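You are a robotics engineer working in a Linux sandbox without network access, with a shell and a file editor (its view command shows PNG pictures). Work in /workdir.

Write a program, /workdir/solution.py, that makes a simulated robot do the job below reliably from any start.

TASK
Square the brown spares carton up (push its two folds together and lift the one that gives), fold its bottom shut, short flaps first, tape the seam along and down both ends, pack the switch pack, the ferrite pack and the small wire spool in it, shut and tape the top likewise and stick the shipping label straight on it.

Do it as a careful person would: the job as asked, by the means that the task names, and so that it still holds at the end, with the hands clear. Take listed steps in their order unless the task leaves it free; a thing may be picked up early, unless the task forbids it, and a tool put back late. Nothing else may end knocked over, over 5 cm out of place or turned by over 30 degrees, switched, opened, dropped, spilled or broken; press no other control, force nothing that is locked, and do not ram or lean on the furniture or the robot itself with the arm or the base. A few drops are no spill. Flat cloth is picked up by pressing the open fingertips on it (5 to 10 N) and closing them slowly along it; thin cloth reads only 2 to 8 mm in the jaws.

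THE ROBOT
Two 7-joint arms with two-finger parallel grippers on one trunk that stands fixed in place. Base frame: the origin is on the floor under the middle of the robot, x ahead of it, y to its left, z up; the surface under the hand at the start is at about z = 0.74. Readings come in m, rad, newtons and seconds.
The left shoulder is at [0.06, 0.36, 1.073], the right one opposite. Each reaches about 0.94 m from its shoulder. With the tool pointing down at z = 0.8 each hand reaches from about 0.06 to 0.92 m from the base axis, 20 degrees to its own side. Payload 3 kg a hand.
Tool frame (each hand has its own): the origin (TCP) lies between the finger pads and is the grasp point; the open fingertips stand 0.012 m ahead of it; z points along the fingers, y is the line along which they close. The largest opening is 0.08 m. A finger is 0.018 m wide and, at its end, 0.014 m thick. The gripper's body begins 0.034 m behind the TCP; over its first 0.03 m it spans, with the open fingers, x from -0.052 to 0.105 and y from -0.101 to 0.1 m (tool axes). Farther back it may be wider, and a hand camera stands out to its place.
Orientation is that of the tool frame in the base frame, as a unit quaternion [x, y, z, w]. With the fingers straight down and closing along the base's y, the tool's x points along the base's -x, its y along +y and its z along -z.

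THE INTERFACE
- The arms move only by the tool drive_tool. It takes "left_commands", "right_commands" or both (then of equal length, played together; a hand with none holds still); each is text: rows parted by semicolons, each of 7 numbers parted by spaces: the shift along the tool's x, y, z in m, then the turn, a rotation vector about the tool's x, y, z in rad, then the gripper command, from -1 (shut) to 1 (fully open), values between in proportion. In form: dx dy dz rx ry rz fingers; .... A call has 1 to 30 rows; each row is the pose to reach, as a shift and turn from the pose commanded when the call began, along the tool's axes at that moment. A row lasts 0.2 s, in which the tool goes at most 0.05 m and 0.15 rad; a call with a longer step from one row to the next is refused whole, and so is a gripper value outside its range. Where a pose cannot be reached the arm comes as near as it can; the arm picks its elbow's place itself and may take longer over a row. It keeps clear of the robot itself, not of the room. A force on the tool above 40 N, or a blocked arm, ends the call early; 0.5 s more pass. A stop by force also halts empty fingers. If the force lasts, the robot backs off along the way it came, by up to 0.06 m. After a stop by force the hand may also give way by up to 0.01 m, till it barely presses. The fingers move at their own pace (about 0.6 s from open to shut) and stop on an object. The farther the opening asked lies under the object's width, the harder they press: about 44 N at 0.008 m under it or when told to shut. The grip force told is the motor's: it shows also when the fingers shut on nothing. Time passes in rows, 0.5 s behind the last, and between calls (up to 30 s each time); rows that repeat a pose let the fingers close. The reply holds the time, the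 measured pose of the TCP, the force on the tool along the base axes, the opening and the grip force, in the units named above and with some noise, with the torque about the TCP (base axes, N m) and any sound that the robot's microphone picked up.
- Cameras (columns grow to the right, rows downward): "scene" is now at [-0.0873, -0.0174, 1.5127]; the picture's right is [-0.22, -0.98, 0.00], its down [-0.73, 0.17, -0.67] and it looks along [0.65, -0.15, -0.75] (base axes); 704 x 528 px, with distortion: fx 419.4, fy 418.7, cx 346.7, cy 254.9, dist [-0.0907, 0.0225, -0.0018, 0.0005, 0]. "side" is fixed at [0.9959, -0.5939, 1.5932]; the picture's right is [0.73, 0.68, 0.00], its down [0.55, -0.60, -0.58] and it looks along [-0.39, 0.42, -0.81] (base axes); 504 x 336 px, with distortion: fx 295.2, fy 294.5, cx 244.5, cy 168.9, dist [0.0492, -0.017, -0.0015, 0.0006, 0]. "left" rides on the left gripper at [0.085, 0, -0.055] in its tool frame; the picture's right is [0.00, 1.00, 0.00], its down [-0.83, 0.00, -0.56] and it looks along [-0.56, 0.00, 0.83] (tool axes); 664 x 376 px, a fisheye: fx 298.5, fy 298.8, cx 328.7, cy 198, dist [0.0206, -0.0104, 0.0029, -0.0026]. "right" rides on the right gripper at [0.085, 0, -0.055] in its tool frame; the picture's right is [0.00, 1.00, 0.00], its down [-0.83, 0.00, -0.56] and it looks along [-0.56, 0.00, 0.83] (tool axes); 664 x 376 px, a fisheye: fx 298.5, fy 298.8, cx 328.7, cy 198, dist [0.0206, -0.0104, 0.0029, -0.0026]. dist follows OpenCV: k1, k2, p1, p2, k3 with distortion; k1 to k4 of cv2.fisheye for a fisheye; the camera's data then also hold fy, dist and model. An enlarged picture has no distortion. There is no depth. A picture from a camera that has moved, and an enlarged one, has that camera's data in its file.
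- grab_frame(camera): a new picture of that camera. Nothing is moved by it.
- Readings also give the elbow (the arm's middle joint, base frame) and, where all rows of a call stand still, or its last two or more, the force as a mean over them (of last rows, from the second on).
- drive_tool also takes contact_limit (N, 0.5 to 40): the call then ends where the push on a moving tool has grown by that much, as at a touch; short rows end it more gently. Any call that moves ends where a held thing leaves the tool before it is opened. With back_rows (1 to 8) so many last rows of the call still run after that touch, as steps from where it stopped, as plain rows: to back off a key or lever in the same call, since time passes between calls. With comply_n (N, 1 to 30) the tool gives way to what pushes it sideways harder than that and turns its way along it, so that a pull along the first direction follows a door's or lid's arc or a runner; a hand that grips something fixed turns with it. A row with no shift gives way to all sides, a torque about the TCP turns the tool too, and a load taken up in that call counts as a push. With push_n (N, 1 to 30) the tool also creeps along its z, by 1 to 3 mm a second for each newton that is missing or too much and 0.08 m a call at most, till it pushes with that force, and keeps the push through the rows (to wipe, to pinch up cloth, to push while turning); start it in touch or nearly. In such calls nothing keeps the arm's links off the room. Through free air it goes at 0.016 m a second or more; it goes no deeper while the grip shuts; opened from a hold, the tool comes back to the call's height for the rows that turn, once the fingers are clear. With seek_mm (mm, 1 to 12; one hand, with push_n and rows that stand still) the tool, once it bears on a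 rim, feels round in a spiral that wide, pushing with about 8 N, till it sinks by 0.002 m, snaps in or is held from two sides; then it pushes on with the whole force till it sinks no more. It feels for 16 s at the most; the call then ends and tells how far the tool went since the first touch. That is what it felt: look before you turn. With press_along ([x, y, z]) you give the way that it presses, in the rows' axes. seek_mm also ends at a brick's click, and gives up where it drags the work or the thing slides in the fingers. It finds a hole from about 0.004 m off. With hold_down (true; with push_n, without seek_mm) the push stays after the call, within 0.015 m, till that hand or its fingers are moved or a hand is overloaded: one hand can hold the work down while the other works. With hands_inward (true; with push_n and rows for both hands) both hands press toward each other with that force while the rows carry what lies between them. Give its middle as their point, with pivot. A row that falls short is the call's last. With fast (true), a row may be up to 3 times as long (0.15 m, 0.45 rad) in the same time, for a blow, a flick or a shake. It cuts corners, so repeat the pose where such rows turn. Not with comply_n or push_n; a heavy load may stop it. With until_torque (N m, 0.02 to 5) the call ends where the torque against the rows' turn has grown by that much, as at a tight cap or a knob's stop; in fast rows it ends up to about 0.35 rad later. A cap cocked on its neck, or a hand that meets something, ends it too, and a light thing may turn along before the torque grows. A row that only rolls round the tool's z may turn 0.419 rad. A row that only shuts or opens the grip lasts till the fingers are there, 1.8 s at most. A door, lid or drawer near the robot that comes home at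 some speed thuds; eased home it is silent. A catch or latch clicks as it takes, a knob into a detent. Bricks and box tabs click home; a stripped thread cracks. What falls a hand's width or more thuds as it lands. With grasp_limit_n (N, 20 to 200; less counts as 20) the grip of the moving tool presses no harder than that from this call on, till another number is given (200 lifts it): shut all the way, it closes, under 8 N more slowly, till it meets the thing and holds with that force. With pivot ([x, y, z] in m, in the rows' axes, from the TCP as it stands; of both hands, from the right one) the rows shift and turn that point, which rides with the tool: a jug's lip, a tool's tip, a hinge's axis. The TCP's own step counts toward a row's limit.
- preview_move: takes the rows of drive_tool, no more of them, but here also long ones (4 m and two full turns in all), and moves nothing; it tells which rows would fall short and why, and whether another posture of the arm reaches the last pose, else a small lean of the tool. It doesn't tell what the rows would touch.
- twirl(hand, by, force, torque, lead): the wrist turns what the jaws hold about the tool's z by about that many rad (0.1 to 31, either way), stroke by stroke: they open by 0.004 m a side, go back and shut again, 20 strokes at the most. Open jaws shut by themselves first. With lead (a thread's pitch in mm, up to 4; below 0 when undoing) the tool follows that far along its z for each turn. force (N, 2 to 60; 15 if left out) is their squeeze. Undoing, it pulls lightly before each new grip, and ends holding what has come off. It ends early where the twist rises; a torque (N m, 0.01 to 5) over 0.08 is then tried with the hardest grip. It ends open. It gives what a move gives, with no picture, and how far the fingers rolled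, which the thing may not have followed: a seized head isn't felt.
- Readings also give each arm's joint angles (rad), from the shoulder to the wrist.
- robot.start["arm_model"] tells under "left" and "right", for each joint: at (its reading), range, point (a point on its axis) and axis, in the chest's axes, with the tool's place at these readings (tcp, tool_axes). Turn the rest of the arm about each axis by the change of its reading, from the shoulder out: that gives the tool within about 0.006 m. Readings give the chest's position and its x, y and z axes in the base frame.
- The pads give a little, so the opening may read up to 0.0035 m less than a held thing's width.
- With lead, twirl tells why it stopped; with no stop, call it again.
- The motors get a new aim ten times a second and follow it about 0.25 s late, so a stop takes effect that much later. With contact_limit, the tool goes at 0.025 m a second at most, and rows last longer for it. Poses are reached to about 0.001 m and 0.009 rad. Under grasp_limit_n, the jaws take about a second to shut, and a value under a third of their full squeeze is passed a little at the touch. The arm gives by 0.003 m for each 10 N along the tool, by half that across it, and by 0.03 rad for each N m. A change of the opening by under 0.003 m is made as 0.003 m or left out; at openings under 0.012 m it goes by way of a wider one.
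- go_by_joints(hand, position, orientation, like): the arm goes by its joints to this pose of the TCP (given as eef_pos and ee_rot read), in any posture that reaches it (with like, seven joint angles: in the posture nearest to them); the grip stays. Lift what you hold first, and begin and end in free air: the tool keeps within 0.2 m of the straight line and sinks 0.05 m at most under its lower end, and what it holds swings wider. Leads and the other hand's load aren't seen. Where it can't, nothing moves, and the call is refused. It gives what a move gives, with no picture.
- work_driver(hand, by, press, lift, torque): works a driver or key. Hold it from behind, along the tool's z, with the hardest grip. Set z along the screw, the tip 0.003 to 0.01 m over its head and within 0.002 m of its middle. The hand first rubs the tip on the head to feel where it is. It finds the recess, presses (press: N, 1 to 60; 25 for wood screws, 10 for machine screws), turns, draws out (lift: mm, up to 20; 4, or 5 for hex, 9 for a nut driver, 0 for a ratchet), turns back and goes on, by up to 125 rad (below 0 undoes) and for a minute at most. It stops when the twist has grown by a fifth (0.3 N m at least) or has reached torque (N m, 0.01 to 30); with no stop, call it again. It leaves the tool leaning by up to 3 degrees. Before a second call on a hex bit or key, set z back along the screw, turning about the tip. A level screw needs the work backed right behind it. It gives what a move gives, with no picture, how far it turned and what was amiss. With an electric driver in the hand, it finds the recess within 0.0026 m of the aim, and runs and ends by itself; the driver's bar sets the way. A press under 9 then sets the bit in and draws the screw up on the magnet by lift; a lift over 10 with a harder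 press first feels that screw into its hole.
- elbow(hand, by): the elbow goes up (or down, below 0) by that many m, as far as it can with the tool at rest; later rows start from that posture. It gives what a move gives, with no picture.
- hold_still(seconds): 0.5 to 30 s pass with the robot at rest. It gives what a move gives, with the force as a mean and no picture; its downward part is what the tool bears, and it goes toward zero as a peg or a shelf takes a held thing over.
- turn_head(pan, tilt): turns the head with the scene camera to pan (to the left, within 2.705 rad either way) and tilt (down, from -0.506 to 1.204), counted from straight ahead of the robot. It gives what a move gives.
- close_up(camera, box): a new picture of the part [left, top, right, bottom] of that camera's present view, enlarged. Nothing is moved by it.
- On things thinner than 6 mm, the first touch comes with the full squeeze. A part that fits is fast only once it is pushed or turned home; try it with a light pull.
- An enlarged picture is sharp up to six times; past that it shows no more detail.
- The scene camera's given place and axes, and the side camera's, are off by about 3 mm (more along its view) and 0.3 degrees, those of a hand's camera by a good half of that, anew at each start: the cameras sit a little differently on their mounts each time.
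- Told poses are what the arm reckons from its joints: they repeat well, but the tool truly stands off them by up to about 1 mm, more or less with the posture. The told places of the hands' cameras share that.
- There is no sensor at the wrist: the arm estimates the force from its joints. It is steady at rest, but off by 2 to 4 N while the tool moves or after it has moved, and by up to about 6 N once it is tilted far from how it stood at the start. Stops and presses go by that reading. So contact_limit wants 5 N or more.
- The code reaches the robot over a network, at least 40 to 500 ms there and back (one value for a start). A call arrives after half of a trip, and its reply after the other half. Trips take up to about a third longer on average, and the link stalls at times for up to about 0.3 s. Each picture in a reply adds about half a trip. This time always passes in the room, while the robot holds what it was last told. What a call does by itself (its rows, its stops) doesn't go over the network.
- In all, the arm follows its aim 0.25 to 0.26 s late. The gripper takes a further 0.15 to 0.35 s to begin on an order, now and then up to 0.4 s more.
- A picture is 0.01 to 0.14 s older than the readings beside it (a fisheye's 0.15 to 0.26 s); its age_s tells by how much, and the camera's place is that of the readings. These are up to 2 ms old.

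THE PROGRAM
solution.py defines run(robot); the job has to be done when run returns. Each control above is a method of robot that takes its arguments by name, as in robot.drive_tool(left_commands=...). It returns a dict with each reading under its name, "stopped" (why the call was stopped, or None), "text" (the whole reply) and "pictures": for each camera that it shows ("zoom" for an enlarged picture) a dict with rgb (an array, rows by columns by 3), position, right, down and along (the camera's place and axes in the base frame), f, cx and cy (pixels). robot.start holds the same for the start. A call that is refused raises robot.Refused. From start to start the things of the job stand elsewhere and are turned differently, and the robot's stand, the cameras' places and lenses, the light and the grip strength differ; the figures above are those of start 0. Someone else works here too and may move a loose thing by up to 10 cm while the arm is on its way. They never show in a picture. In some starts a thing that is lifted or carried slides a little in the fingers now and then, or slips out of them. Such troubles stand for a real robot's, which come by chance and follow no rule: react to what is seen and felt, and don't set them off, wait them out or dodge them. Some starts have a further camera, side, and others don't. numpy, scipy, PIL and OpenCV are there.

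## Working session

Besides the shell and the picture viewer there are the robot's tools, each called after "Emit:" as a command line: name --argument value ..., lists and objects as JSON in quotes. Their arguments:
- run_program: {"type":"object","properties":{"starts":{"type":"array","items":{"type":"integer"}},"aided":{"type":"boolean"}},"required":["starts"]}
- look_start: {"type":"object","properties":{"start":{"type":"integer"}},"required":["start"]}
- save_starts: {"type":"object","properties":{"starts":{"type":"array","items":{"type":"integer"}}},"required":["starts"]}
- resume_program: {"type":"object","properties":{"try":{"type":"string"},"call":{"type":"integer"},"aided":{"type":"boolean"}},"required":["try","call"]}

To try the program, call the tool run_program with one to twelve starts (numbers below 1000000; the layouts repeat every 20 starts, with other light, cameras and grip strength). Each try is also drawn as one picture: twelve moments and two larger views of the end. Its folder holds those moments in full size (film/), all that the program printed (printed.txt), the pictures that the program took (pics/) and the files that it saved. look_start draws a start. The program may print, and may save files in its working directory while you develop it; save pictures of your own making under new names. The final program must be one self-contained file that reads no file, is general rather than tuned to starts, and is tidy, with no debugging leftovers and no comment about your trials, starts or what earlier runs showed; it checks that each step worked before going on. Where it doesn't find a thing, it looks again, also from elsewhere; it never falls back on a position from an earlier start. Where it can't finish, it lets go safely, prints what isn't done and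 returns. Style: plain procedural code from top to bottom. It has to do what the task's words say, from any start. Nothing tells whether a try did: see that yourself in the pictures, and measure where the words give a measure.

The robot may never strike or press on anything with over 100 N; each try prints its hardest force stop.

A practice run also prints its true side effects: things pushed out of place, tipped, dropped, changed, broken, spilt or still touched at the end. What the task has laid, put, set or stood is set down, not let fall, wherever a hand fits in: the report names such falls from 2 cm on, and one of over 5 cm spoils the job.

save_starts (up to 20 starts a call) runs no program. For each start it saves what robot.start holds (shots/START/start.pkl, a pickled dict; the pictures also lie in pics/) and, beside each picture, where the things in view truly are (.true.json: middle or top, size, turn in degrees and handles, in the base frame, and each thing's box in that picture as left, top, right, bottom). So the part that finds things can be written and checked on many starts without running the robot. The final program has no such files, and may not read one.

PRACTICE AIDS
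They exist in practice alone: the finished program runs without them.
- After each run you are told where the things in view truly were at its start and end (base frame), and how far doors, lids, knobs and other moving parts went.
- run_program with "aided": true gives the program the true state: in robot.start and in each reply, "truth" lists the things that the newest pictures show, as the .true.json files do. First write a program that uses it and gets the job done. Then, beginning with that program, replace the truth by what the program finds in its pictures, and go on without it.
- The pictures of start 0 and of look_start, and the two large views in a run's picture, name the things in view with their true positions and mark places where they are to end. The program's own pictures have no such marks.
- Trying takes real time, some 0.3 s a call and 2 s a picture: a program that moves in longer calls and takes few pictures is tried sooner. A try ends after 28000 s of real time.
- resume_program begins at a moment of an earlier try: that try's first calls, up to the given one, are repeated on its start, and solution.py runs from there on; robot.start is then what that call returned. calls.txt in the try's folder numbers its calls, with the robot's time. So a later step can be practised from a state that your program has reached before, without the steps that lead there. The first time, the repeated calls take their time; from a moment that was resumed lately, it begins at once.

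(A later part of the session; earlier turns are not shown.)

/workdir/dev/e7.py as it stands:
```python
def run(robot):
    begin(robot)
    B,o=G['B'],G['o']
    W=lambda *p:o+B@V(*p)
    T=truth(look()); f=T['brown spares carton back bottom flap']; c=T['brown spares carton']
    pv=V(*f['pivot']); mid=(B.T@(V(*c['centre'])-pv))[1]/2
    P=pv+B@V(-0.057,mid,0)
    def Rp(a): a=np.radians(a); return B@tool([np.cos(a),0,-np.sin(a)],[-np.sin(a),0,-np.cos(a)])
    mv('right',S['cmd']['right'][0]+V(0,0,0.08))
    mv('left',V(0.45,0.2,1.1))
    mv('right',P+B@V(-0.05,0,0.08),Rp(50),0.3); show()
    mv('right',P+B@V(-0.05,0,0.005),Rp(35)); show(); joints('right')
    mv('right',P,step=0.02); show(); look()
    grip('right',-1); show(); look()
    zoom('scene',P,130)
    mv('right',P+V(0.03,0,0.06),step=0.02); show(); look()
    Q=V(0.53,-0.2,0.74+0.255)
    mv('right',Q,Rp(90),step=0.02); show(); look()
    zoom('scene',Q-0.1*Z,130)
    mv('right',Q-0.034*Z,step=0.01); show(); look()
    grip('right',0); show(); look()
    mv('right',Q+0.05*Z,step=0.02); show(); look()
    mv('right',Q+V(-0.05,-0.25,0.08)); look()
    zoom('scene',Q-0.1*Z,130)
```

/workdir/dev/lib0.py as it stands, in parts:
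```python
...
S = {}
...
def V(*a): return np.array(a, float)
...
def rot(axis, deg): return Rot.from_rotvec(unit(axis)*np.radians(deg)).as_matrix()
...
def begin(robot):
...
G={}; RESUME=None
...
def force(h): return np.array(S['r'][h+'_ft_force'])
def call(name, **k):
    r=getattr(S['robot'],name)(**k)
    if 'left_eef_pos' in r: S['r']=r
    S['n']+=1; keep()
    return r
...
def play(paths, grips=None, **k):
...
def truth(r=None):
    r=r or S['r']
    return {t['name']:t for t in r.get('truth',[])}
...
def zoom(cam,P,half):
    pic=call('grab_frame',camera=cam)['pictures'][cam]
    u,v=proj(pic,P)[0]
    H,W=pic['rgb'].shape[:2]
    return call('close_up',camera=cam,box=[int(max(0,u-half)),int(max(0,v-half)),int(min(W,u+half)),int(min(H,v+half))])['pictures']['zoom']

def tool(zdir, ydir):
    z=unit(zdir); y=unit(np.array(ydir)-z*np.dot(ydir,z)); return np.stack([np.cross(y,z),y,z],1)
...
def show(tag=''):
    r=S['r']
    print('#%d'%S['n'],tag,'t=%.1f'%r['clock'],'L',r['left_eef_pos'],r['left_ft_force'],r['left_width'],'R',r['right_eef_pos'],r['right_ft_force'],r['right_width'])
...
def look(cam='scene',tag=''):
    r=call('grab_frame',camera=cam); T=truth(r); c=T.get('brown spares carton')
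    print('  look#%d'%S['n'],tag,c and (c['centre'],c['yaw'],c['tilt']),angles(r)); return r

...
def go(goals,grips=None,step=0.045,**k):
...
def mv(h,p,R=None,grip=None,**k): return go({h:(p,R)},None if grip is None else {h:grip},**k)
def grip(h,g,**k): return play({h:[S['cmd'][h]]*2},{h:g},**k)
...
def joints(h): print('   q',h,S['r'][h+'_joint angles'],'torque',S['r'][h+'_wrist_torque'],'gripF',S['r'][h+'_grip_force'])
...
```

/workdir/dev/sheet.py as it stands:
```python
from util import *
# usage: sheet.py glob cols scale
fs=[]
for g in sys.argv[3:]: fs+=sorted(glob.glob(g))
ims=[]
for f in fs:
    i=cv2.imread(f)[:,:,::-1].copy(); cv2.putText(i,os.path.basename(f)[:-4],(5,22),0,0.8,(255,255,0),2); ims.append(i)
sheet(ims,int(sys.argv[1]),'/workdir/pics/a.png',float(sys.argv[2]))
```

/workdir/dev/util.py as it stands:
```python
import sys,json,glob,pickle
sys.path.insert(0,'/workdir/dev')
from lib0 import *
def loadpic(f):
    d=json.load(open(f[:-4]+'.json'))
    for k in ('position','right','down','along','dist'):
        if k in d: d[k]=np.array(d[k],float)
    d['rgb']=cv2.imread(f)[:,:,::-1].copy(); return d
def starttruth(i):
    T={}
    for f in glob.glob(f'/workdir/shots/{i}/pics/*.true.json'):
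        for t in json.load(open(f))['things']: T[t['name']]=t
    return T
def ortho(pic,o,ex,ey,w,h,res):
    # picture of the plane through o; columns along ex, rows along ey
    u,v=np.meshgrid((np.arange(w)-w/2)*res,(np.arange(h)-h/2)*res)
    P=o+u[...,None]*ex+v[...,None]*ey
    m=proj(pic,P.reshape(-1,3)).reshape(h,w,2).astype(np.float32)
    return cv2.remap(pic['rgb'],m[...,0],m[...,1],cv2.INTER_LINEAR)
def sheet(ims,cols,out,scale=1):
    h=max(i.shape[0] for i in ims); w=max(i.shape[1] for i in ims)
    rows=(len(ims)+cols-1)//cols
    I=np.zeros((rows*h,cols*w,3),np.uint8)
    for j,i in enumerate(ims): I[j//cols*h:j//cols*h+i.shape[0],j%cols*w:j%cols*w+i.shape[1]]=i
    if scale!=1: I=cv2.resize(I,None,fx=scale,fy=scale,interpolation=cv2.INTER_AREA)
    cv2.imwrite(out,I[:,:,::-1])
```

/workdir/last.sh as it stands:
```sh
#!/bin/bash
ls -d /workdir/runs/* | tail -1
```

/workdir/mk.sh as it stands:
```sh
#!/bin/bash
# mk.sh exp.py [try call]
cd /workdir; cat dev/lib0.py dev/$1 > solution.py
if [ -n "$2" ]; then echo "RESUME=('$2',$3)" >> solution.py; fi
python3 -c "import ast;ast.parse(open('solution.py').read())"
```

Emit:
resume_program --try "013_start11" --call 36 --aided true

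```text
start 11: the program ran to its end; ended at 91 s after 27 calls; force stops 0; side effects: none; picture: runs/014_start11/film.png
truly, at the start (base frame, m): brown spares carton middle [0.528, -0.166, 0.742], turned -94.0 degrees; switch pack middle [0.397, 0.037, 0.757], turned 50.0 degrees; brown spares carton inside top [0.489, -0.164, 0.818], turned -94.0 degrees; ferrite pack middle [0.52, 0.053, 0.756], turned 156.0 degrees; small wire spool middle [0.491, 0.179, 0.756], turned 55.0 degrees; shipping label middle [0.639, 0.168, 0.815], turned -82.0 degrees; label feeder middle [0.671, 0.173, 0.777], turned -82.0 degrees; brown spares carton back bottom flap middle [0.434, -0.31, 0.751], turned to 0.0 degrees (shut 90.0, open 0.0); brown spares carton front bottom flap middle [0.445, -0.16, 0.742], turned to 0.0 degrees (shut 90.0, open 0.0); brown spares carton left bottom flap middle [0.451, -0.126, 0.748], turned to 0.0 degrees (shut 90.0, open 0.0); brown spares carton back wall middle [0.517, -0.316, 0.751], turned to 178.0 degrees (shut 90.0, open 0.0); brown spares carton left wall middle [0.531, -0.131, 0.748], turned to 2.0 degrees (shut 90.0, open 0.0); brown spares carton right bottom flap middle [0.435, -0.345, 0.744], turned to -0.0 degrees (shut 90.0, open 0.0); brown spares carton right wall middle [0.515, -0.351, 0.744], turned to 2.0 degrees (shut 90.0, open 0.0); brown spares carton back top flap middle [0.601, -0.322, 0.751], turned to 0.0 degrees (shut 90.0, open 0.0); brown spares carton left top flap middle [0.611, -0.137, 0.748], turned to 0.0 degrees (shut 90.0, open 0.0)
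truly, at the end (base frame, m): brown spares carton middle [0.447, -0.122, 0.861], turned -94.0 degrees; switch pack middle [0.397, 0.037, 0.757], turned 50.0 degrees; brown spares carton inside top [0.524, -0.127, 0.901], turned -94.0 degrees; ferrite pack middle [0.52, 0.053, 0.756], turned 156.0 degrees; small wire spool middle [0.491, 0.179, 0.756], turned 55.0 degrees; shipping label middle [0.639, 0.168, 0.815], turned -82.0 degrees; brown spares carton right bottom flap middle [0.478, -0.298, 0.941], turned to -0.0 degrees (shut 90.0, open 0.0); brown spares carton back bottom flap middle [0.527, -0.252, 0.945], turned to 0.2 degrees (shut 90.0, open 0.0); brown spares carton right wall middle [0.478, -0.298, 0.861], turned to 34.3 degrees (shut 90.0, open 0.0); brown spares carton back wall middle [0.527, -0.252, 0.861], turned to 145.7 degrees (shut 90.0, open 0.0); brown spares carton left bottom flap middle [0.496, -0.076, 0.941], turned to 0.0 degrees (shut 90.0, open 0.0); brown spares carton right top flap middle [0.478, -0.297, 0.782], turned to 0.9 degrees (shut 90.0, open 0.0); brown spares carton front bottom flap middle [0.447, -0.122, 0.945], turned to -0.2 degrees (shut 90.0, open 0.0); brown spares carton back top flap middle [0.527, -0.252, 0.778], turned to -0.1 degrees (shut 90.0, open 0.0); red tape gun middle [0.575, -0.608, 0.769], turned -12.0 degrees; brown spares carton left wall middle [0.496, -0.076, 0.861], turned to 34.3 degrees (shut 90.0, open 0.0)
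truly, parts that move: brown spares carton back bottom flap turns from 90 (shut) to 0 (open) degrees: 0 at the start, -8.8 to 0.3 on the way, 0.2 at the end; brown spares carton front bottom flap turns from 90 (shut) to 0 (open) degrees: 0 at the start, -0.2 to 0 on the way, -0.2 at the end; brown spares carton left bottom flap turns from 90 (shut) to 0 (open) degrees: 0 at the start, 0 to 0 on the way, 0 at the end; brown spares carton back wall turns from 90 (shut) to 0 (open) degrees: 178 at the start, 79.6 to 178 on the way, 145.7 at the end; brown spares carton left wall turns from 90 (shut) to 0 (open) degrees: 2 at the start, 2 to 100.4 on the way, 34.3 at the end; brown spares carton right bottom flap turns from 90 (shut) to 0 (open) degrees: -0 at the start, -0 to -0 on the way, -0 at the end; brown spares carton right wall turns from 90 (shut) to 0 (open) degrees: 2 at the start, 2 to 100.4 on the way, 34.3 at the end; brown spares carton back top flap turns from 90 (shut) to 0 (open) degrees: 0 at the start, -0.5 to 0 on the way, -0.1 at the end
  look#37  ([0.526, -0.194, 0.742], -94.0, 0) bb=0 bt=0 bw=134 ft=0 lb=0 lt=0 lw=46 rb=-0 rt=-0 rw=46
#40  t=61.6 L [0.4503, 0.2, 1.1] [1.2, -0.8, 1.3] 0.0 R [0.3697, -0.2356, 0.9328] [-0.1, -1.5, 0.3] 0.0525
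#41  t=63.3 L [0.4503, 0.2001, 1.1001] [0.7, -0.1, 1.1] 0.0 R [0.3698, -0.2351, 0.8585] [0.9, -0.1, 1.5] 0.0525
   q right [0.218, -0.136, 0.34, 3.002, -2.393, 0.721, 1.396] torque [0.17, 0.18, -0.08] gripF 0.0
#42  t=65.3 L [0.4503, 0.2001, 1.1] [1.2, -0.2, -0.3] 0.0 R [0.4197, -0.2392, 0.8529] [1.6, -0.2, 1.3] 0.0525
  look#43  ([0.526, -0.194, 0.742], -94.0, 0) bb=0 bt=0 bw=134 fb=0 lb=0 lt=0 lw=46 rb=-0 rt=-0 rw=46
#44  t=68.0 L [0.4503, 0.2001, 1.1] [1.3, -0.1, -0.3] 0.0 R [0.4198, -0.2393, 0.8534] [-1.1, 1.3, 1.6] 0.0033
  look#45  ([0.51, -0.147, 0.79], -94.0, 25) bb=-9 bt=-0 bw=176 fb=-0 ft=2 lb=0 lw=4 rb=-0 rt=1 rw=4
#48  t=72.2 L [0.4503, 0.2, 1.1] [1.3, -0.4, -0.1] 0.0 R [0.4496, -0.2392, 0.9134] [-0.6, -0.8, 2.3] 0.0033
  look#49  ([0.508, -0.157, 0.803], -94.0, 32) bb=-3 bt=-0 bw=157 fb=-0 ft=2 lb=0 lw=23 rb=-0 rt=1 rw=23
#50  t=76.0 L [0.4505, 0.2002, 1.1] [1.4, -0.9, 0.0] 0.0 R [0.5295, -0.2003, 0.9949] [1.1, -1.5, -3.1] 0.0033
  look#51  ([0.448, -0.124, 0.888], -94.0, 88) bb=-2 bt=-0 bw=146 fb=-0 ft=1 lb=0 lw=34 rb=-0 rt=1 rw=34
#54  t=80.1 L [0.4502, 0.2001, 1.1001] [1.3, -1.0, 0.1] 0.0 R [0.5309, -0.2002, 0.9645] [-0.5, 0.0, 8.3] 0.0033
  look#55  ([0.447, -0.122, 0.862], -94.0, 90) bb=0 bt=-0 bw=146 fb=-0 ft=2 lb=0 lt=-1 lw=34 rb=-0 rt=1 rw=34
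#56  t=82.9 L [0.4504, 0.2, 1.1] [1.5, -1.0, 0.1] 0.0 R [0.5304, -0.2004, 0.9644] [-0.1, 0.6, 0.7] 0.0403
  look#57  ([0.447, -0.122, 0.861], -94.0, 90) bb=0 bt=-0 bw=146 fb=-0 ft=1 lb=0 lt=-1 lw=34 rb=-0 rt=1 rw=34
#58  t=85.7 L [0.4504, 0.2, 1.1] [1.4, -0.6, 0.1] 0.0 R [0.5296, -0.2004, 1.0451] [2.3, -1.1, -2.8] 0.0403
  look#59  ([0.447, -0.122, 0.861], -94.0, 90) bb=0 bt=-0 bw=146 fb=-0 ft=1 lb=0 lt=-1 lw=34 rb=-0 rt=1 rw=34
  look#61  ([0.447, -0.122, 0.861], -94.0, 90) bb=0 bt=-0 bw=146 fb=-0 lb=0 lw=34 rb=-0 rt=1 rw=34
```

```bash
cd /workdir; R=$(./last.sh); head -8 $R/printed.txt; cd dev; python3 sheet.py 3 0.7 "$R/pics/*zoom.png"
```

```text
  look#37  ([0.526, -0.194, 0.742], -94.0, 0) bb=0 bt=0 bw=134 ft=0 lb=0 lt=0 lw=46 rb=-0 rt=-0 rw=46
#40  t=61.6 L [0.4503, 0.2, 1.1] [1.2, -0.8, 1.3] 0.0 R [0.3697, -0.2356, 0.9328] [-0.1, -1.5, 0.3] 0.0525
#41  t=63.3 L [0.4503, 0.2001, 1.1001] [0.7, -0.1, 1.1] 0.0 R [0.3698, -0.2351, 0.8585] [0.9, -0.1, 1.5] 0.0525
   q right [0.218, -0.136, 0.34, 3.002, -2.393, 0.721, 1.396] torque [0.17, 0.18, -0.08] gripF 0.0
#42  t=65.3 L [0.4503, 0.2001, 1.1] [1.2, -0.2, -0.3] 0.0 R [0.4197, -0.2392, 0.8529] [1.6, -0.2, 1.3] 0.0525
  look#43  ([0.526, -0.194, 0.742], -94.0, 0) bb=0 bt=0 bw=134 fb=0 lb=0 lt=0 lw=46 rb=-0 rt=-0 rw=46
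#44  t=68.0 L [0.4503, 0.2001, 1.1] [1.3, -0.1, -0.3] 0.0 R [0.4198, -0.2393, 0.8534] [-1.1, 1.3, 1.6] 0.0033
  look#45  ([0.51, -0.147, 0.79], -94.0, 25) bb=-9 bt=-0 bw=176 fb=-0 ft=2 lb=0 lw=4 rb=-0 rt=1 rw=4
```

View /workdir/pics/a.png

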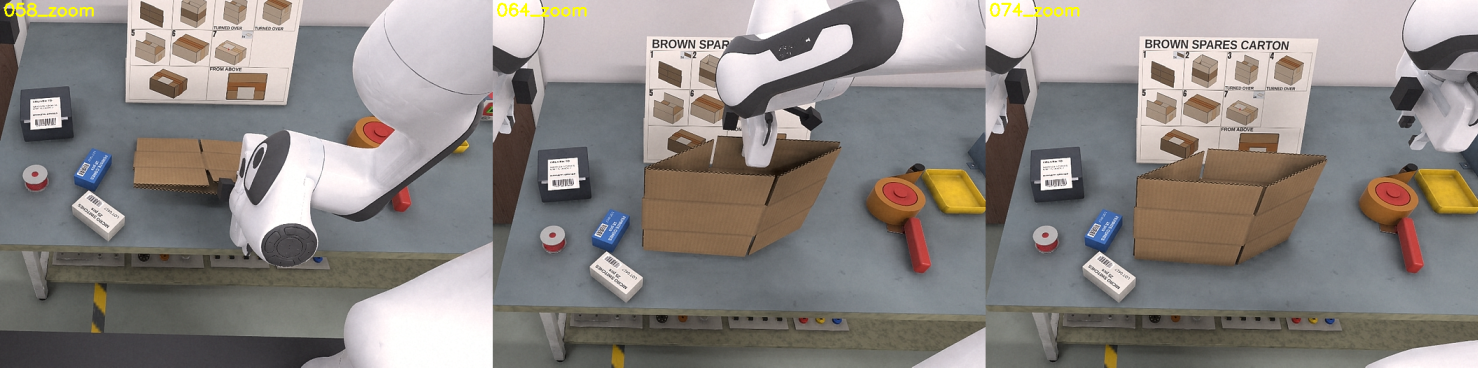

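```bash
cd /workdir
cat > dev/e8.py <<'E'
def run(robot):
    begin(robot)
    T=truth(look()); c=T['brown spares carton']
    B=rot(Z,c['yaw']+90); o=V(*c['centre'][:2],0.74); G.update(B=B,o=o)
    W=lambda *p:o+B@V(*p)
    RL=B@rot(X,-25)@tool([0,0,-1],[1,0,0]); RR=B@rot(X,15)@tool([0,0,-1],[-1,0,0])
    print(RL[:,2],RR[:,2])
    mv('left',W(0,0.04,0.29),RL,-0.3)
    mv('left',W(0,0.04,0.228),step=0.02); show()
    grip('left',-1); show(); look()
    r=0.10
    def arc(th,off=0.014):
        t=np.radians(th); return W(r*np.sin(t)-off*np.cos(t),-0.11-r*np.cos(t)-off*np.sin(t),0.222)
    mv('right',arc(22)+0.06*Z,RR,-1)
    mv('right',arc(22),step=0.02); show()
    lo=22
    for hi in (70,90,110,125,140):
        play({'right':[(arc(t),RR) for t in list(range(lo,hi,5))+[hi,hi]]}); call('hold_still',seconds=0.5); show(hi); joints('left'); look()
        lo=max(22,hi-75)
        play({'right':[(arc(t),RR) for t in list(range(hi,lo,-4))+[lo,lo]]}); look(tag='released')
    zoom('scene',W(0.07,0,0.15),130)
E
./mk.sh e8.py 014_start11 61
```

```text
(no output)
```

Emit:
resume_program --try "014_start11" --call 61 --aided true

```text
start 11: the program ran to its end; ended at 163 s after 34 calls; force stops 0; side effects: spares carton front bottom is still touched; picture: runs/015_start11/film.png
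truly, at the start (base frame, m): brown spares carton middle [0.528, -0.166, 0.742], turned -94.0 degrees; switch pack middle [0.397, 0.037, 0.757], turned 50.0 degrees; brown spares carton inside top [0.489, -0.164, 0.818], turned -94.0 degrees; ferrite pack middle [0.52, 0.053, 0.756], turned 156.0 degrees; small wire spool middle [0.491, 0.179, 0.756], turned 55.0 degrees; shipping label middle [0.639, 0.168, 0.815], turned -82.0 degrees; label feeder middle [0.671, 0.173, 0.777], turned -82.0 degrees; brown spares carton back bottom flap middle [0.434, -0.31, 0.751], turned to 0.0 degrees (shut 90.0, open 0.0); brown spares carton front bottom flap middle [0.445, -0.16, 0.742], turned to 0.0 degrees (shut 90.0, open 0.0); brown spares carton left bottom flap middle [0.451, -0.126, 0.748], turned to 0.0 degrees (shut 90.0, open 0.0); brown spares carton back wall middle [0.517, -0.316, 0.751], turned to 178.0 degrees (shut 90.0, open 0.0); brown spares carton left wall middle [0.531, -0.131, 0.748], turned to 2.0 degrees (shut 90.0, open 0.0); brown spares carton right bottom flap middle [0.435, -0.345, 0.744], turned to -0.0 degrees (shut 90.0, open 0.0); brown spares carton right wall middle [0.515, -0.351, 0.744], turned to 2.0 degrees (shut 90.0, open 0.0); brown spares carton back top flap middle [0.601, -0.322, 0.751], turned to 0.0 degrees (shut 90.0, open 0.0); brown spares carton left top flap middle [0.611, -0.137, 0.748], turned to 0.0 degrees (shut 90.0, open 0.0)
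truly, at the end (base frame, m): brown spares carton middle [0.447, -0.122, 0.861], turned -94.0 degrees; switch pack middle [0.397, 0.037, 0.757], turned 50.0 degrees; ferrite pack middle [0.491, 0.095, 0.756], turned 170.0 degrees; small wire spool middle [0.491, 0.179, 0.756], turned 55.0 degrees; shipping label middle [0.639, 0.168, 0.815], turned -82.0 degrees; brown spares carton front bottom flap middle [0.447, -0.122, 0.945], turned to 0.1 degrees (shut 90.0, open 0.0); brown spares carton right bottom flap middle [0.516, -0.239, 0.941], turned to 1.4 degrees (shut 90.0, open 0.0); brown spares carton left bottom flap middle [0.531, -0.017, 0.941], turned to 0.0 degrees (shut 90.0, open 0.0); brown spares carton right wall middle [0.516, -0.24, 0.861], turned to 89.3 degrees (shut 90.0, open 0.0); brown spares carton left wall middle [0.531, -0.017, 0.861], turned to 89.3 degrees (shut 90.0, open 0.0); brown spares carton back bottom flap middle [0.601, -0.135, 0.945], turned to -0.6 degrees (shut 90.0, open 0.0); brown spares carton right top flap middle [0.516, -0.239, 0.782], turned to 0.9 degrees (shut 90.0, open 0.0); brown spares carton back wall middle [0.6, -0.134, 0.861], turned to 90.7 degrees (shut 90.0, open 0.0); brown spares carton front top flap middle [0.447, -0.122, 0.778], turned to 0.0 degrees (shut 90.0, open 0.0); brown spares carton left top flap middle [0.531, -0.018, 0.782], turned to 1.4 degrees (shut 90.0, open 0.0); brown spares carton back top flap middle [0.6, -0.134, 0.778], turned to 0.0 degrees (shut 90.0, open 0.0)
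truly, parts that move: brown spares carton back bottom flap turns from 90 (shut) to 0 (open) degrees: 0 at the start, -8.8 to 0.3 on the way, -0.6 at the end; brown spares carton front bottom flap turns from 90 (shut) to 0 (open) degrees: 0 at the start, -3.8 to 0.1 on the way, 0.1 at the end; brown spares carton left bottom flap turns from 90 (shut) to 0 (open) degrees: 0 at the start, 0 to 0 on the way, 0 at the end; brown spares carton back wall turns from 90 (shut) to 0 (open) degrees: 178 at the start, 45 to 178 on the way, 90.7 at the end; brown spares carton left wall turns from 90 (shut) to 0 (open) degrees: 2 at the start, 2 to 135 on the way, 89.3 at the end; brown spares carton right bottom flap turns from 90 (shut) to 0 (open) degrees: -0 at the start, -0 to 10.1 on the way, 1.4 at the end; brown spares carton right wall turns from 90 (shut) to 0 (open) degrees: 2 at the start, 2 to 135 on the way, 89.3 at the end; brown spares carton back top flap turns from 90 (shut) to 0 (open) degrees: 0 at the start, -0.6 to 0.4 on the way, 0 at the end
, 0.9685] [1.3, 0.4, 1.4] 0.0033 R [0.4793, -0.45, 1.0752] [0.9, -0.6, 0.7] 0.0403
  look#66  ([0.447, -0.122, 0.861], -94.0, 90) bb=0 bt=-0 bw=146 fb=-0 ft=1 lb=0 lt=-1 lw=34 rb=-0 rt=1 rw=34
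#68  t=101.1 L [0.4497, -0.0816, 0.9685] [1.2, 0.3, 2.5] 0.0033 R [0.457, -0.3315, 0.9621] [0.6, 0.3, 0.0] 0.0
#70 70 t=105.9 L [0.45, -0.0815, 0.9685] [2.7, 0.8, 0.5] 0.0033 R [0.5249, -0.2851, 0.962] [-1.9, -1.3, 0.4] 0.0
   q left [0.38, 0.173, 0.442, 2.243, 0.518, 0.497, -1.255] torque [-0.09, -0.08, 0.43] gripF 26.8
  look#71  ([0.449, -0.122, 0.861], -92.0, 90) bb=-1 bt=0 bw=113 fb=-1 ft=1 lb=0 lt=-1 lw=67 rb=4 rt=1 rw=67
  look#73 released ([0.447, -0.123, 0.861], -94.0, 90) bb=-1 bt=0 bw=130 fb=-0 ft=1 lb=0 lt=-1 lw=50 rb=2 rt=1 rw=50
#75 90 t=116.5 L [0.4499, -0.0822, 0.9682] [1.6, 1.3, 0.4] 0.0033 R [0.5382, -0.2531, 0.9625] [0.5, -2.5, -0.6] 0.0
   q left [0.38, 0.175, 0.442, 2.241, 0.517, 0.499, -1.255] torque [-0.13, -0.13, 0.27] gripF 27.0
  look#76  ([0.448, -0.123, 0.861], -93.0, 90) bb=-1 bt=0 bw=93 fb=-0 ft=1 lb=0 lt=-1 lw=87 rb=6 rt=1 rw=87
  look#78 released ([0.447, -0.123, 0.861], -94.0, 90) bb=-1 bt=0 bw=126 fb=0 ft=1 lb=0 lt=-1 lw=54 rb=2 rt=1 rw=54
#80 110 t=129.0 L [0.4504, -0.0814, 0.9684] [3.1, 3.0, 1.1] 0.0033 R [0.5385, -0.2184, 0.9623] [1.2, -4.3, 0.3] 0.0
   q left [0.379, 0.175, 0.442, 2.241, 0.52, 0.497, -1.257] torque [-0.14, -0.17, 0.31] gripF 26.7
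  look#81  ([0.449, -0.122, 0.862], -93.0, 90) bb=-1 bt=0 bw=74 fb=-1 ft=1 lb=0 lt=2 lw=106 rb=10 rt=1 rw=106
  look#83 released ([0.447, -0.123, 0.862], -94.0, 90) bb=-1 bt=0 bw=112 fb=0 ft=0 lb=0 lt=2 lw=68 rb=2 rt=1 rw=68
#85 125 t=142.0 L [0.451, -0.0805, 0.9687] [2.4, 4.8, 2.8] 0.0037 R [0.5326, -0.1945, 0.9616] [1.5, -6.6, -1.2] 0.0
   q left [0.38, 0.171, 0.442, 2.248, 0.517, 0.489, -1.26] torque [0.03, -0.5, 0.12] gripF 27.3
  look#86  ([0.453, -0.121, 0.862], -92.0, 90) bb=-1 bt=0 bw=56 fb=-4 ft=0 lb=0 lt=3 lw=124 rb=10 rt=1 rw=124
  look#88 released ([0.447, -0.122, 0.861], -94.0, 90) bb=-1 bt=0 bw=101 fb=0 ft=0 lb=0 lt=1 lw=79 rb=2 rt=1 rw=79
#90 140 t=154.9 L [0.4487, -0.0768, 0.9683] [-6.0, 18.2, 6.4] 0.0037 R [0.5223, -0.1763, 0.962] [8.0, -18.9, -2.3] 0.0
   q left [0.375, 0.162, 0.443, 2.258, 0.527, 0.494, -1.269] torque [0.01, -0.33, 0.25] gripF 27.3
  look#91  ([0.451, -0.117, 0.861], -92.0, 90) bb=-1 bt=-1 bw=45 fb=-3 ft=0 lb=0 lt=3 lw=135 rb=7 rt=1 rw=135
  look#93 released ([0.447, -0.122, 0.861], -94.0, 90) bb=-1 bt=0 bw=91 fb=0 ft=0 lb=0 lt=1 lw=89 rb=1 rt=1 rw=89
```

```bash
cd /workdir; R=$(./last.sh); head -12 $R/printed.txt; cd dev; python3 sheet.py 3 0.8 "$R/pics/*zoom.png"
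```

```text
  look#62  ([0.447, -0.122, 0.861], -94.0, 90) bb=0 bt=-0 bw=146 fb=-0 lb=0 lw=34 rb=-0 rt=1 rw=34
[-0.0295 -0.4216 -0.9063] [ 0.0181  0.2582 -0.9659]
#64  t=94.9 L [0.4497, -0.0818, 0.9683] [1.1, 0.6, 1.3] 0.0281 R [0.4793, -0.45, 1.0752] [1.0, -0.5, 0.7] 0.0403
#65  t=96.5 L [0.4497, -0.0817, 0.9685] [1.3, 0.4, 1.4] 0.0033 R [0.4793, -0.45, 1.0752] [0.9, -0.6, 0.7] 0.0403
  look#66  ([0.447, -0.122, 0.861], -94.0, 90) bb=0 bt=-0 bw=146 fb=-0 ft=1 lb=0 lt=-1 lw=34 rb=-0 rt=1 rw=34
#68  t=101.1 L [0.4497, -0.0816, 0.9685] [1.2, 0.3, 2.5] 0.0033 R [0.457, -0.3315, 0.9621] [0.6, 0.3, 0.0] 0.0
#70 70 t=105.9 L [0.45, -0.0815, 0.9685] [2.7, 0.8, 0.5] 0.0033 R [0.5249, -0.2851, 0.962] [-1.9, -1.3, 0.4] 0.0
   q left [0.38, 0.173, 0.442, 2.243, 0.518, 0.497, -1.255] torque [-0.09, -0.08, 0.43] gripF 26.8
  look#71  ([0.449, -0.122, 0.861], -92.0, 90) bb=-1 bt=0 bw=113 fb=-1 ft=1 lb=0 lt=-1 lw=67 rb=4 rt=1 rw=67
  look#73 released ([0.447, -0.123, 0.861], -94.0, 90) bb=-1 bt=0 bw=130 fb=-0 ft=1 lb=0 lt=-1 lw=50 rb=2 rt=1 rw=50
#75 90 t=116.5 L [0.4499, -0.0822, 0.9682] [1.6, 1.3, 0.4] 0.0033 R [0.5382, -0.2531, 0.9625] [0.5, -2.5, -0.6] 0.0
   q left [0.38, 0.175, 0.442, 2.241, 0.517, 0.499, -1.255] torque [-0.13, -0.13, 0.27] gripF 27.0
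```

View /workdir/pics/a.png

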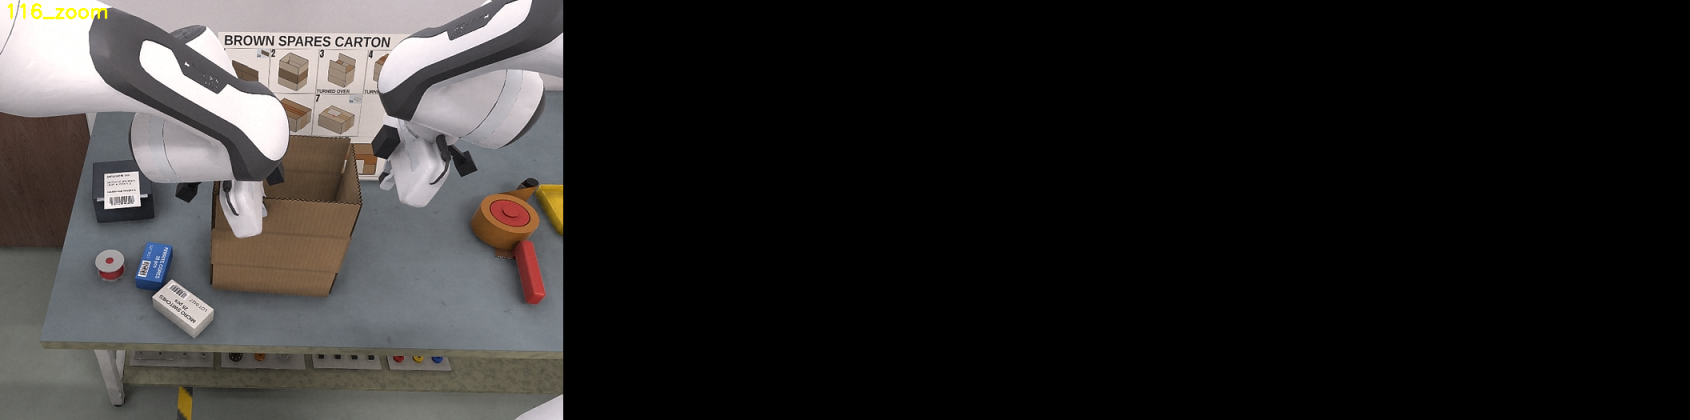

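```bash
cd /workdir
cat > dev/e9.py <<'E'
def run(robot):
    begin(robot)
    grip('left',-0.3); mv('left',S['cmd']['left'][0]+0.08*Z)
    T=truth(look()); c=T['brown spares carton']
    B=rot(Z,c['yaw']+90); o=V(*c['centre'][:2],0.74)+B@V(0.0765,0,0); G.update(B=B,o=o)
    W=lambda *p:o+B@V(*p)
    for n in ('right bottom flap','left bottom flap','front bottom flap','back bottom flap'):
        t=T.get('brown spares carton '+n); print(n,t and B.T@(V(*t['pivot'])-o))
    RL=B@tool([0,0,-1],[1,0,0]); RR=B@tool([0,0,-1],[-1,0,0])
    hz=0.163; r=0.06
    def tip(a):
        t=np.radians(a); return 0.111+r*np.sin(t)-0.011*np.cos(t), hz+r*np.cos(t)+0.012+0.002*np.sin(t)
    def pp(a): y,z=tip(a); return (W(0,y,z),RL),(W(0,-y,z),RR)
    go({'left':(pp(-10)[0][0]+0.06*Z,RL),'right':(pp(-10)[1][0]+0.06*Z,RR)},{'left':-1,'right':-1})
    go({'left':pp(-10)[0],'right':pp(-10)[1]},step=0.02); call('hold_still',seconds=0.5); show()
    lo=-10
    for hi in (15,30,50,70,90):
        A=list(range(lo,hi,5))+[hi,hi]
        play({'left':[pp(a)[0] for a in A],'right':[pp(a)[1] for a in A]}); call('hold_still',seconds=0.5); show(hi); look()
        lo=max(-10,hi-70); A=list(range(hi,lo,-7))+[lo,lo]
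        play({'left':[pp(a)[0] for a in A],'right':[pp(a)[1] for a in A]}); look(tag='released')
    call('hold_still',seconds=20); look()
    zoom('scene',W(0.0,0,0.15),130)
E
./mk.sh e9.py 015_start11 93
```

```text
(no output)
```

Emit:
resume_program --try "015_start11" --call 93 --aided true

```text
start 11: the program ran to its end; ended at 241 s after 35 calls; force stops 0; side effects: none; picture: runs/016_start11/film.png
truly, at the start (base frame, m): brown spares carton middle [0.528, -0.166, 0.742], turned -94.0 degrees; switch pack middle [0.397, 0.037, 0.757], turned 50.0 degrees; brown spares carton inside top [0.489, -0.164, 0.818], turned -94.0 degrees; ferrite pack middle [0.52, 0.053, 0.756], turned 156.0 degrees; small wire spool middle [0.491, 0.179, 0.756], turned 55.0 degrees; shipping label middle [0.639, 0.168, 0.815], turned -82.0 degrees; label feeder middle [0.671, 0.173, 0.777], turned -82.0 degrees; brown spares carton back bottom flap middle [0.434, -0.31, 0.751], turned to 0.0 degrees (shut 90.0, open 0.0); brown spares carton front bottom flap middle [0.445, -0.16, 0.742], turned to 0.0 degrees (shut 90.0, open 0.0); brown spares carton left bottom flap middle [0.451, -0.126, 0.748], turned to 0.0 degrees (shut 90.0, open 0.0); brown spares carton back wall middle [0.517, -0.316, 0.751], turned to 178.0 degrees (shut 90.0, open 0.0); brown spares carton left wall middle [0.531, -0.131, 0.748], turned to 2.0 degrees (shut 90.0, open 0.0); brown spares carton right bottom flap middle [0.435, -0.345, 0.744], turned to -0.0 degrees (shut 90.0, open 0.0); brown spares carton right wall middle [0.515, -0.351, 0.744], turned to 2.0 degrees (shut 90.0, open 0.0); brown spares carton back top flap middle [0.601, -0.322, 0.751],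 turned to 0.0 degrees (shut 90.0, open 0.0); brown spares carton left top flap middle [0.611, -0.137, 0.748], turned to 0.0 degrees (shut 90.0, open 0.0)
truly, at the end (base frame, m): brown spares carton middle [0.446, -0.122, 0.861], turned -94.0 degrees; switch pack middle [0.397, 0.037, 0.757], turned 50.0 degrees; brown spares carton inside top [0.523, -0.127, 0.901], turned -94.0 degrees; ferrite pack middle [0.491, 0.095, 0.756], turned 170.0 degrees; small wire spool middle [0.491, 0.179, 0.756], turned 55.0 degrees; shipping label middle [0.639, 0.168, 0.815], turned -82.0 degrees; brown spares carton left bottom flap middle [0.533, 0.012, 0.928], turned to -49.2 degrees (shut 90.0, open 0.0); brown spares carton right bottom flap middle [0.513, -0.269, 0.928], turned to -49.3 degrees (shut 90.0, open 0.0); brown spares carton right wall middle [0.516, -0.24, 0.861], turned to 88.7 degrees (shut 90.0, open 0.0); brown spares carton left wall middle [0.53, -0.017, 0.861], turned to 88.7 degrees (shut 90.0, open 0.0); brown spares carton back bottom flap middle [0.6, -0.135, 0.945], turned to -0.6 degrees (shut 90.0, open 0.0); brown spares carton front bottom flap middle [0.446, -0.122, 0.945], turned to 0.1 degrees (shut 90.0, open 0.0); brown spares carton back wall middle [0.6, -0.135, 0.861], turned to 91.3 degrees (shut 90.0, open 0.0); brown spares carton right top flap middle [0.516, -0.239, 0.782], turned to 0.9 degrees (shut 90.0, open 0.0); brown spares carton left top flap middle [0.53, -0.017, 0.782], turned to 1.4 degrees (shut 90.0, open 0.0); brown spares carton back top flap middle [0.599, -0.135, 0.778], turned to 0.4 degrees (shut 90.0, open 0.0)
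truly, parts that move: brown spares carton back bottom flap turns from 90 (shut) to 0 (open) degrees: 0 at the start, -0.6 to 0.2 on the way, -0.6 at the end; brown spares carton front bottom flap turns from 90 (shut) to 0 (open) degrees: 0 at the start, -3.8 to 0.1 on the way, 0.1 at the end; brown spares carton left bottom flap turns from 90 (shut) to 0 (open) degrees: 0 at the start, -89.3 to 0 on the way, -49.2 at the end; brown spares carton back wall turns from 90 (shut) to 0 (open) degrees: 178 at the start, 45 to 178 on the way, 91.3 at the end; brown spares carton left wall turns from 90 (shut) to 0 (open) degrees: 2 at the start, 2 to 135 on the way, 88.7 at the end; brown spares carton right bottom flap turns from 90 (shut) to 0 (open) degrees: -0 at the start, -89.3 to 10.1 on the way, -49.3 at the end; brown spares carton right wall turns from 90 (shut) to 0 (open) degrees: 2 at the start, 2 to 135 on the way, 88.7 at the end; brown spares carton back top flap turns from 90 (shut) to 0 (open) degrees: 0 at the start, -0.1 to 0.5 on the way, 0.4 at the end
  look#96  ([0.447, -0.122, 0.861], -94.0, 90) bb=-1 bt=0 bw=91 fb=0 ft=0 lb=0 lw=89 rb=1 rt=1 rw=89
right bottom flap [ 0.0006 -0.1129  0.163 ]
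left bottom flap [-0.      0.1106  0.163 ]
front bottom flap [-0.0765 -0.      0.167 ]
back bottom flap [ 0.077  -0.0013  0.167 ]
#99  t=171.0 L [0.5295, -0.0381, 0.9733] [1.2, -0.3, 0.4] 0.0 R [0.5172, -0.2172, 0.974] [1.4, 0.6, -0.3] 0.0
#101 15 t=174.8 L [0.531, -0.0126, 0.9746] [0.1, -3.5, 1.6] 0.0 R [0.5149, -0.2419, 0.9739] [1.2, 4.5, -0.4] 0.0
  look#102  ([0.447, -0.121, 0.861], -94.0, 90) bb=-1 bt=0 bw=91 fb=0 lb=-14 lt=1 lw=89 rb=-13 rt=1 rw=89
  look#104 released ([0.447, -0.121, 0.861], -94.0, 90) bb=-1 bt=0 bw=91 fb=0 lb=-1 lt=1 lw=89 rb=-1 rt=1 rw=89
#106 30 t=182.5 L [0.5323, 0.0028, 0.9689] [1.3, -3.5, 1.9] 0.0 R [0.5139, -0.2579, 0.9686] [1.3, 2.6, 1.3] 0.0
  look#107  ([0.447, -0.121, 0.861], -94.0, 90) bb=-1 bt=0 bw=91 fb=0 lb=-29 lt=1 lw=89 rb=-29 rt=1 rw=89
  look#109 released ([0.447, -0.121, 0.861], -94.0, 90) bb=-1 bt=0 bw=91 fb=0 lb=-13 lt=1 lw=89 rb=-13 rt=1 rw=89
#111 50 t=191.6 L [0.5333, 0.0212, 0.9563] [1.2, -5.1, 2.7] 0.0 R [0.5128, -0.2765, 0.9563] [3.2, 2.0, 0.1] 0.0
  look#112  ([0.447, -0.12, 0.861], -94.0, 90) bb=-1 bt=0 bw=91 fb=0 lb=-50 lt=1 lw=89 rb=-50 rt=1 rw=89
  look#114 released ([0.447, -0.12, 0.861], -94.0, 90) bb=-1 bt=0 bw=91 fb=0 lb=-26 lt=1 lw=89 rb=-26 rt=1 rw=89
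#116 70 t=202.0 L [0.5352, 0.0356, 0.9385] [0.8, -4.1, 1.4] 0.0 R [0.5116, -0.2897, 0.938] [1.0, 3.3, 2.5] 0.0
  look#117  ([0.447, -0.121, 0.861], -94.0, 90) bb=-1 bt=0 bw=91 fb=0 lb=-70 lt=1 lw=89 rb=-71 rt=1 rw=89
  look#119 released ([0.446, -0.121, 0.861], -94.0, 90) bb=-1 bt=0 bw=91 fb=0 lb=-38 lt=1 lw=89 rb=-38 rt=1 rw=89
#121 90 t=213.3 L [0.5353, 0.0429, 0.9176] [0.9, 0.0, 3.8] 0.0 R [0.5113, -0.298, 0.9181] [0.2, 0.0, 2.6] 0.0
  look#122  ([0.447, -0.122, 0.861], -94.0, 90) bb=-1 bt=0 bw=91 fb=0 lb=-89 lt=1 lw=89 rb=-89 rt=1 rw=89
  look#124 released ([0.446, -0.122, 0.861], -94.0, 90) bb=-1 bt=0 bw=91 fb=0 lb=-49 lt=1 lw=89 rb=-49 rt=1 rw=89
  look#126  ([0.446, -0.122, 0.861], -94.0, 90) bb=-1 bt=0 bw=91 fb=0 lb=-49 lt=1 lw=89 rb=-49 rt=1 rw=89
```

```bash
cd /workdir; R=$(./last.sh); head -9 $R/printed.txt; cd dev; python3 sheet.py 1 0.8 "$R/pics/*zoom.png"
```

```text
  look#96  ([0.447, -0.122, 0.861], -94.0, 90) bb=-1 bt=0 bw=91 fb=0 ft=0 lb=0 lw=89 rb=1 rt=1 rw=89
right bottom flap [ 0.0006 -0.1129  0.163 ]
left bottom flap [-0.      0.1106  0.163 ]
front bottom flap [-0.0765 -0.      0.167 ]
back bottom flap [ 0.077  -0.0013  0.167 ]
#99  t=171.0 L [0.5295, -0.0381, 0.9733] [1.2, -0.3, 0.4] 0.0 R [0.5172, -0.2172, 0.974] [1.4, 0.6, -0.3] 0.0
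#101 15 t=174.8 L [0.531, -0.0126, 0.9746] [0.1, -3.5, 1.6] 0.0 R [0.5149, -0.2419, 0.9739] [1.2, 4.5, -0.4] 0.0
  look#102  ([0.447, -0.121, 0.861], -94.0, 90) bb=-1 bt=0 bw=91 fb=0 lb=-14 lt=1 lw=89 rb=-13 rt=1 rw=89
  look#104 released ([0.447, -0.121, 0.861], -94.0, 90) bb=-1 bt=0 bw=91 fb=0 lb=-1 lt=1 lw=89 rb=-1 rt=1 rw=89
```

View /workdir/pics/a.png

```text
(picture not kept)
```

```bash
cd /workdir
cat > dev/e10.py <<'E'
def run(robot):
    begin(robot)
    T=truth(look()); c=T['brown spares carton']
    B=rot(Z,c['yaw']+90); o=V(*c['centre'][:2],0.74)+B@V(0.0765,0,0); G.update(B=B,o=o)
    W=lambda *p:o+B@V(*p)
    RL=B@rot(X,-10)@tool([0,0,-1],[1,0,0]); RR=B@rot(X,10)@tool([0,0,-1],[-1,0,0])
    hz=0.163
    def pp(y,h=0.05): return (W(0,y,hz+h),RL),(W(0,-y,hz+h),RR)
    def two(y,h=0.05,**k): a,b=pp(y,h); go({'left':a,'right':b},{'left':-1,'right':-1},**k)
    two(0.14,0.12); two(0.14,0.055,step=0.02)
    for y in (0.09,0.07,0.06): two(y,0.055,step=0.01); show(y); look()
    zoom('scene',W(0.0,0,0.15),110)
    two(0.06,0.13,step=0.02); look()
    RL=B@rot(Y,12)@tool([0,0,-1],[0,-1,0]); RR=B@rot(Y,-12)@tool([0,0,-1],[0,1,0])
    print(RL,RR)
    go({'left':(W(0.06,0.15,0.32),RL),'right':(W(-0.06,-0.15,0.32),RR)})
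    def two(x,h,**k): go({'left':(W(x,0,hz+h),RL),'right':(W(-x,0,hz+h),RR)},**k)
    two(0.105,0.13); show(); two(0.105,0.07,step=0.02); show()
    for x,h in ((0.08,0.07),(0.07,0.07),(0.06,0.065),(0.05,0.06)): 
        two(x,h,step=0.005); call('hold_still',seconds=0.5); show(x); look('side')
        if abs(force('left')[0])>15: break
    zoom('scene',W(0.0,0,0.15),110)
    zoom('side',W(0.0,0,0.15),60)
E
./mk.sh e10.py 016_start11 96
```

```text
(no output)
```

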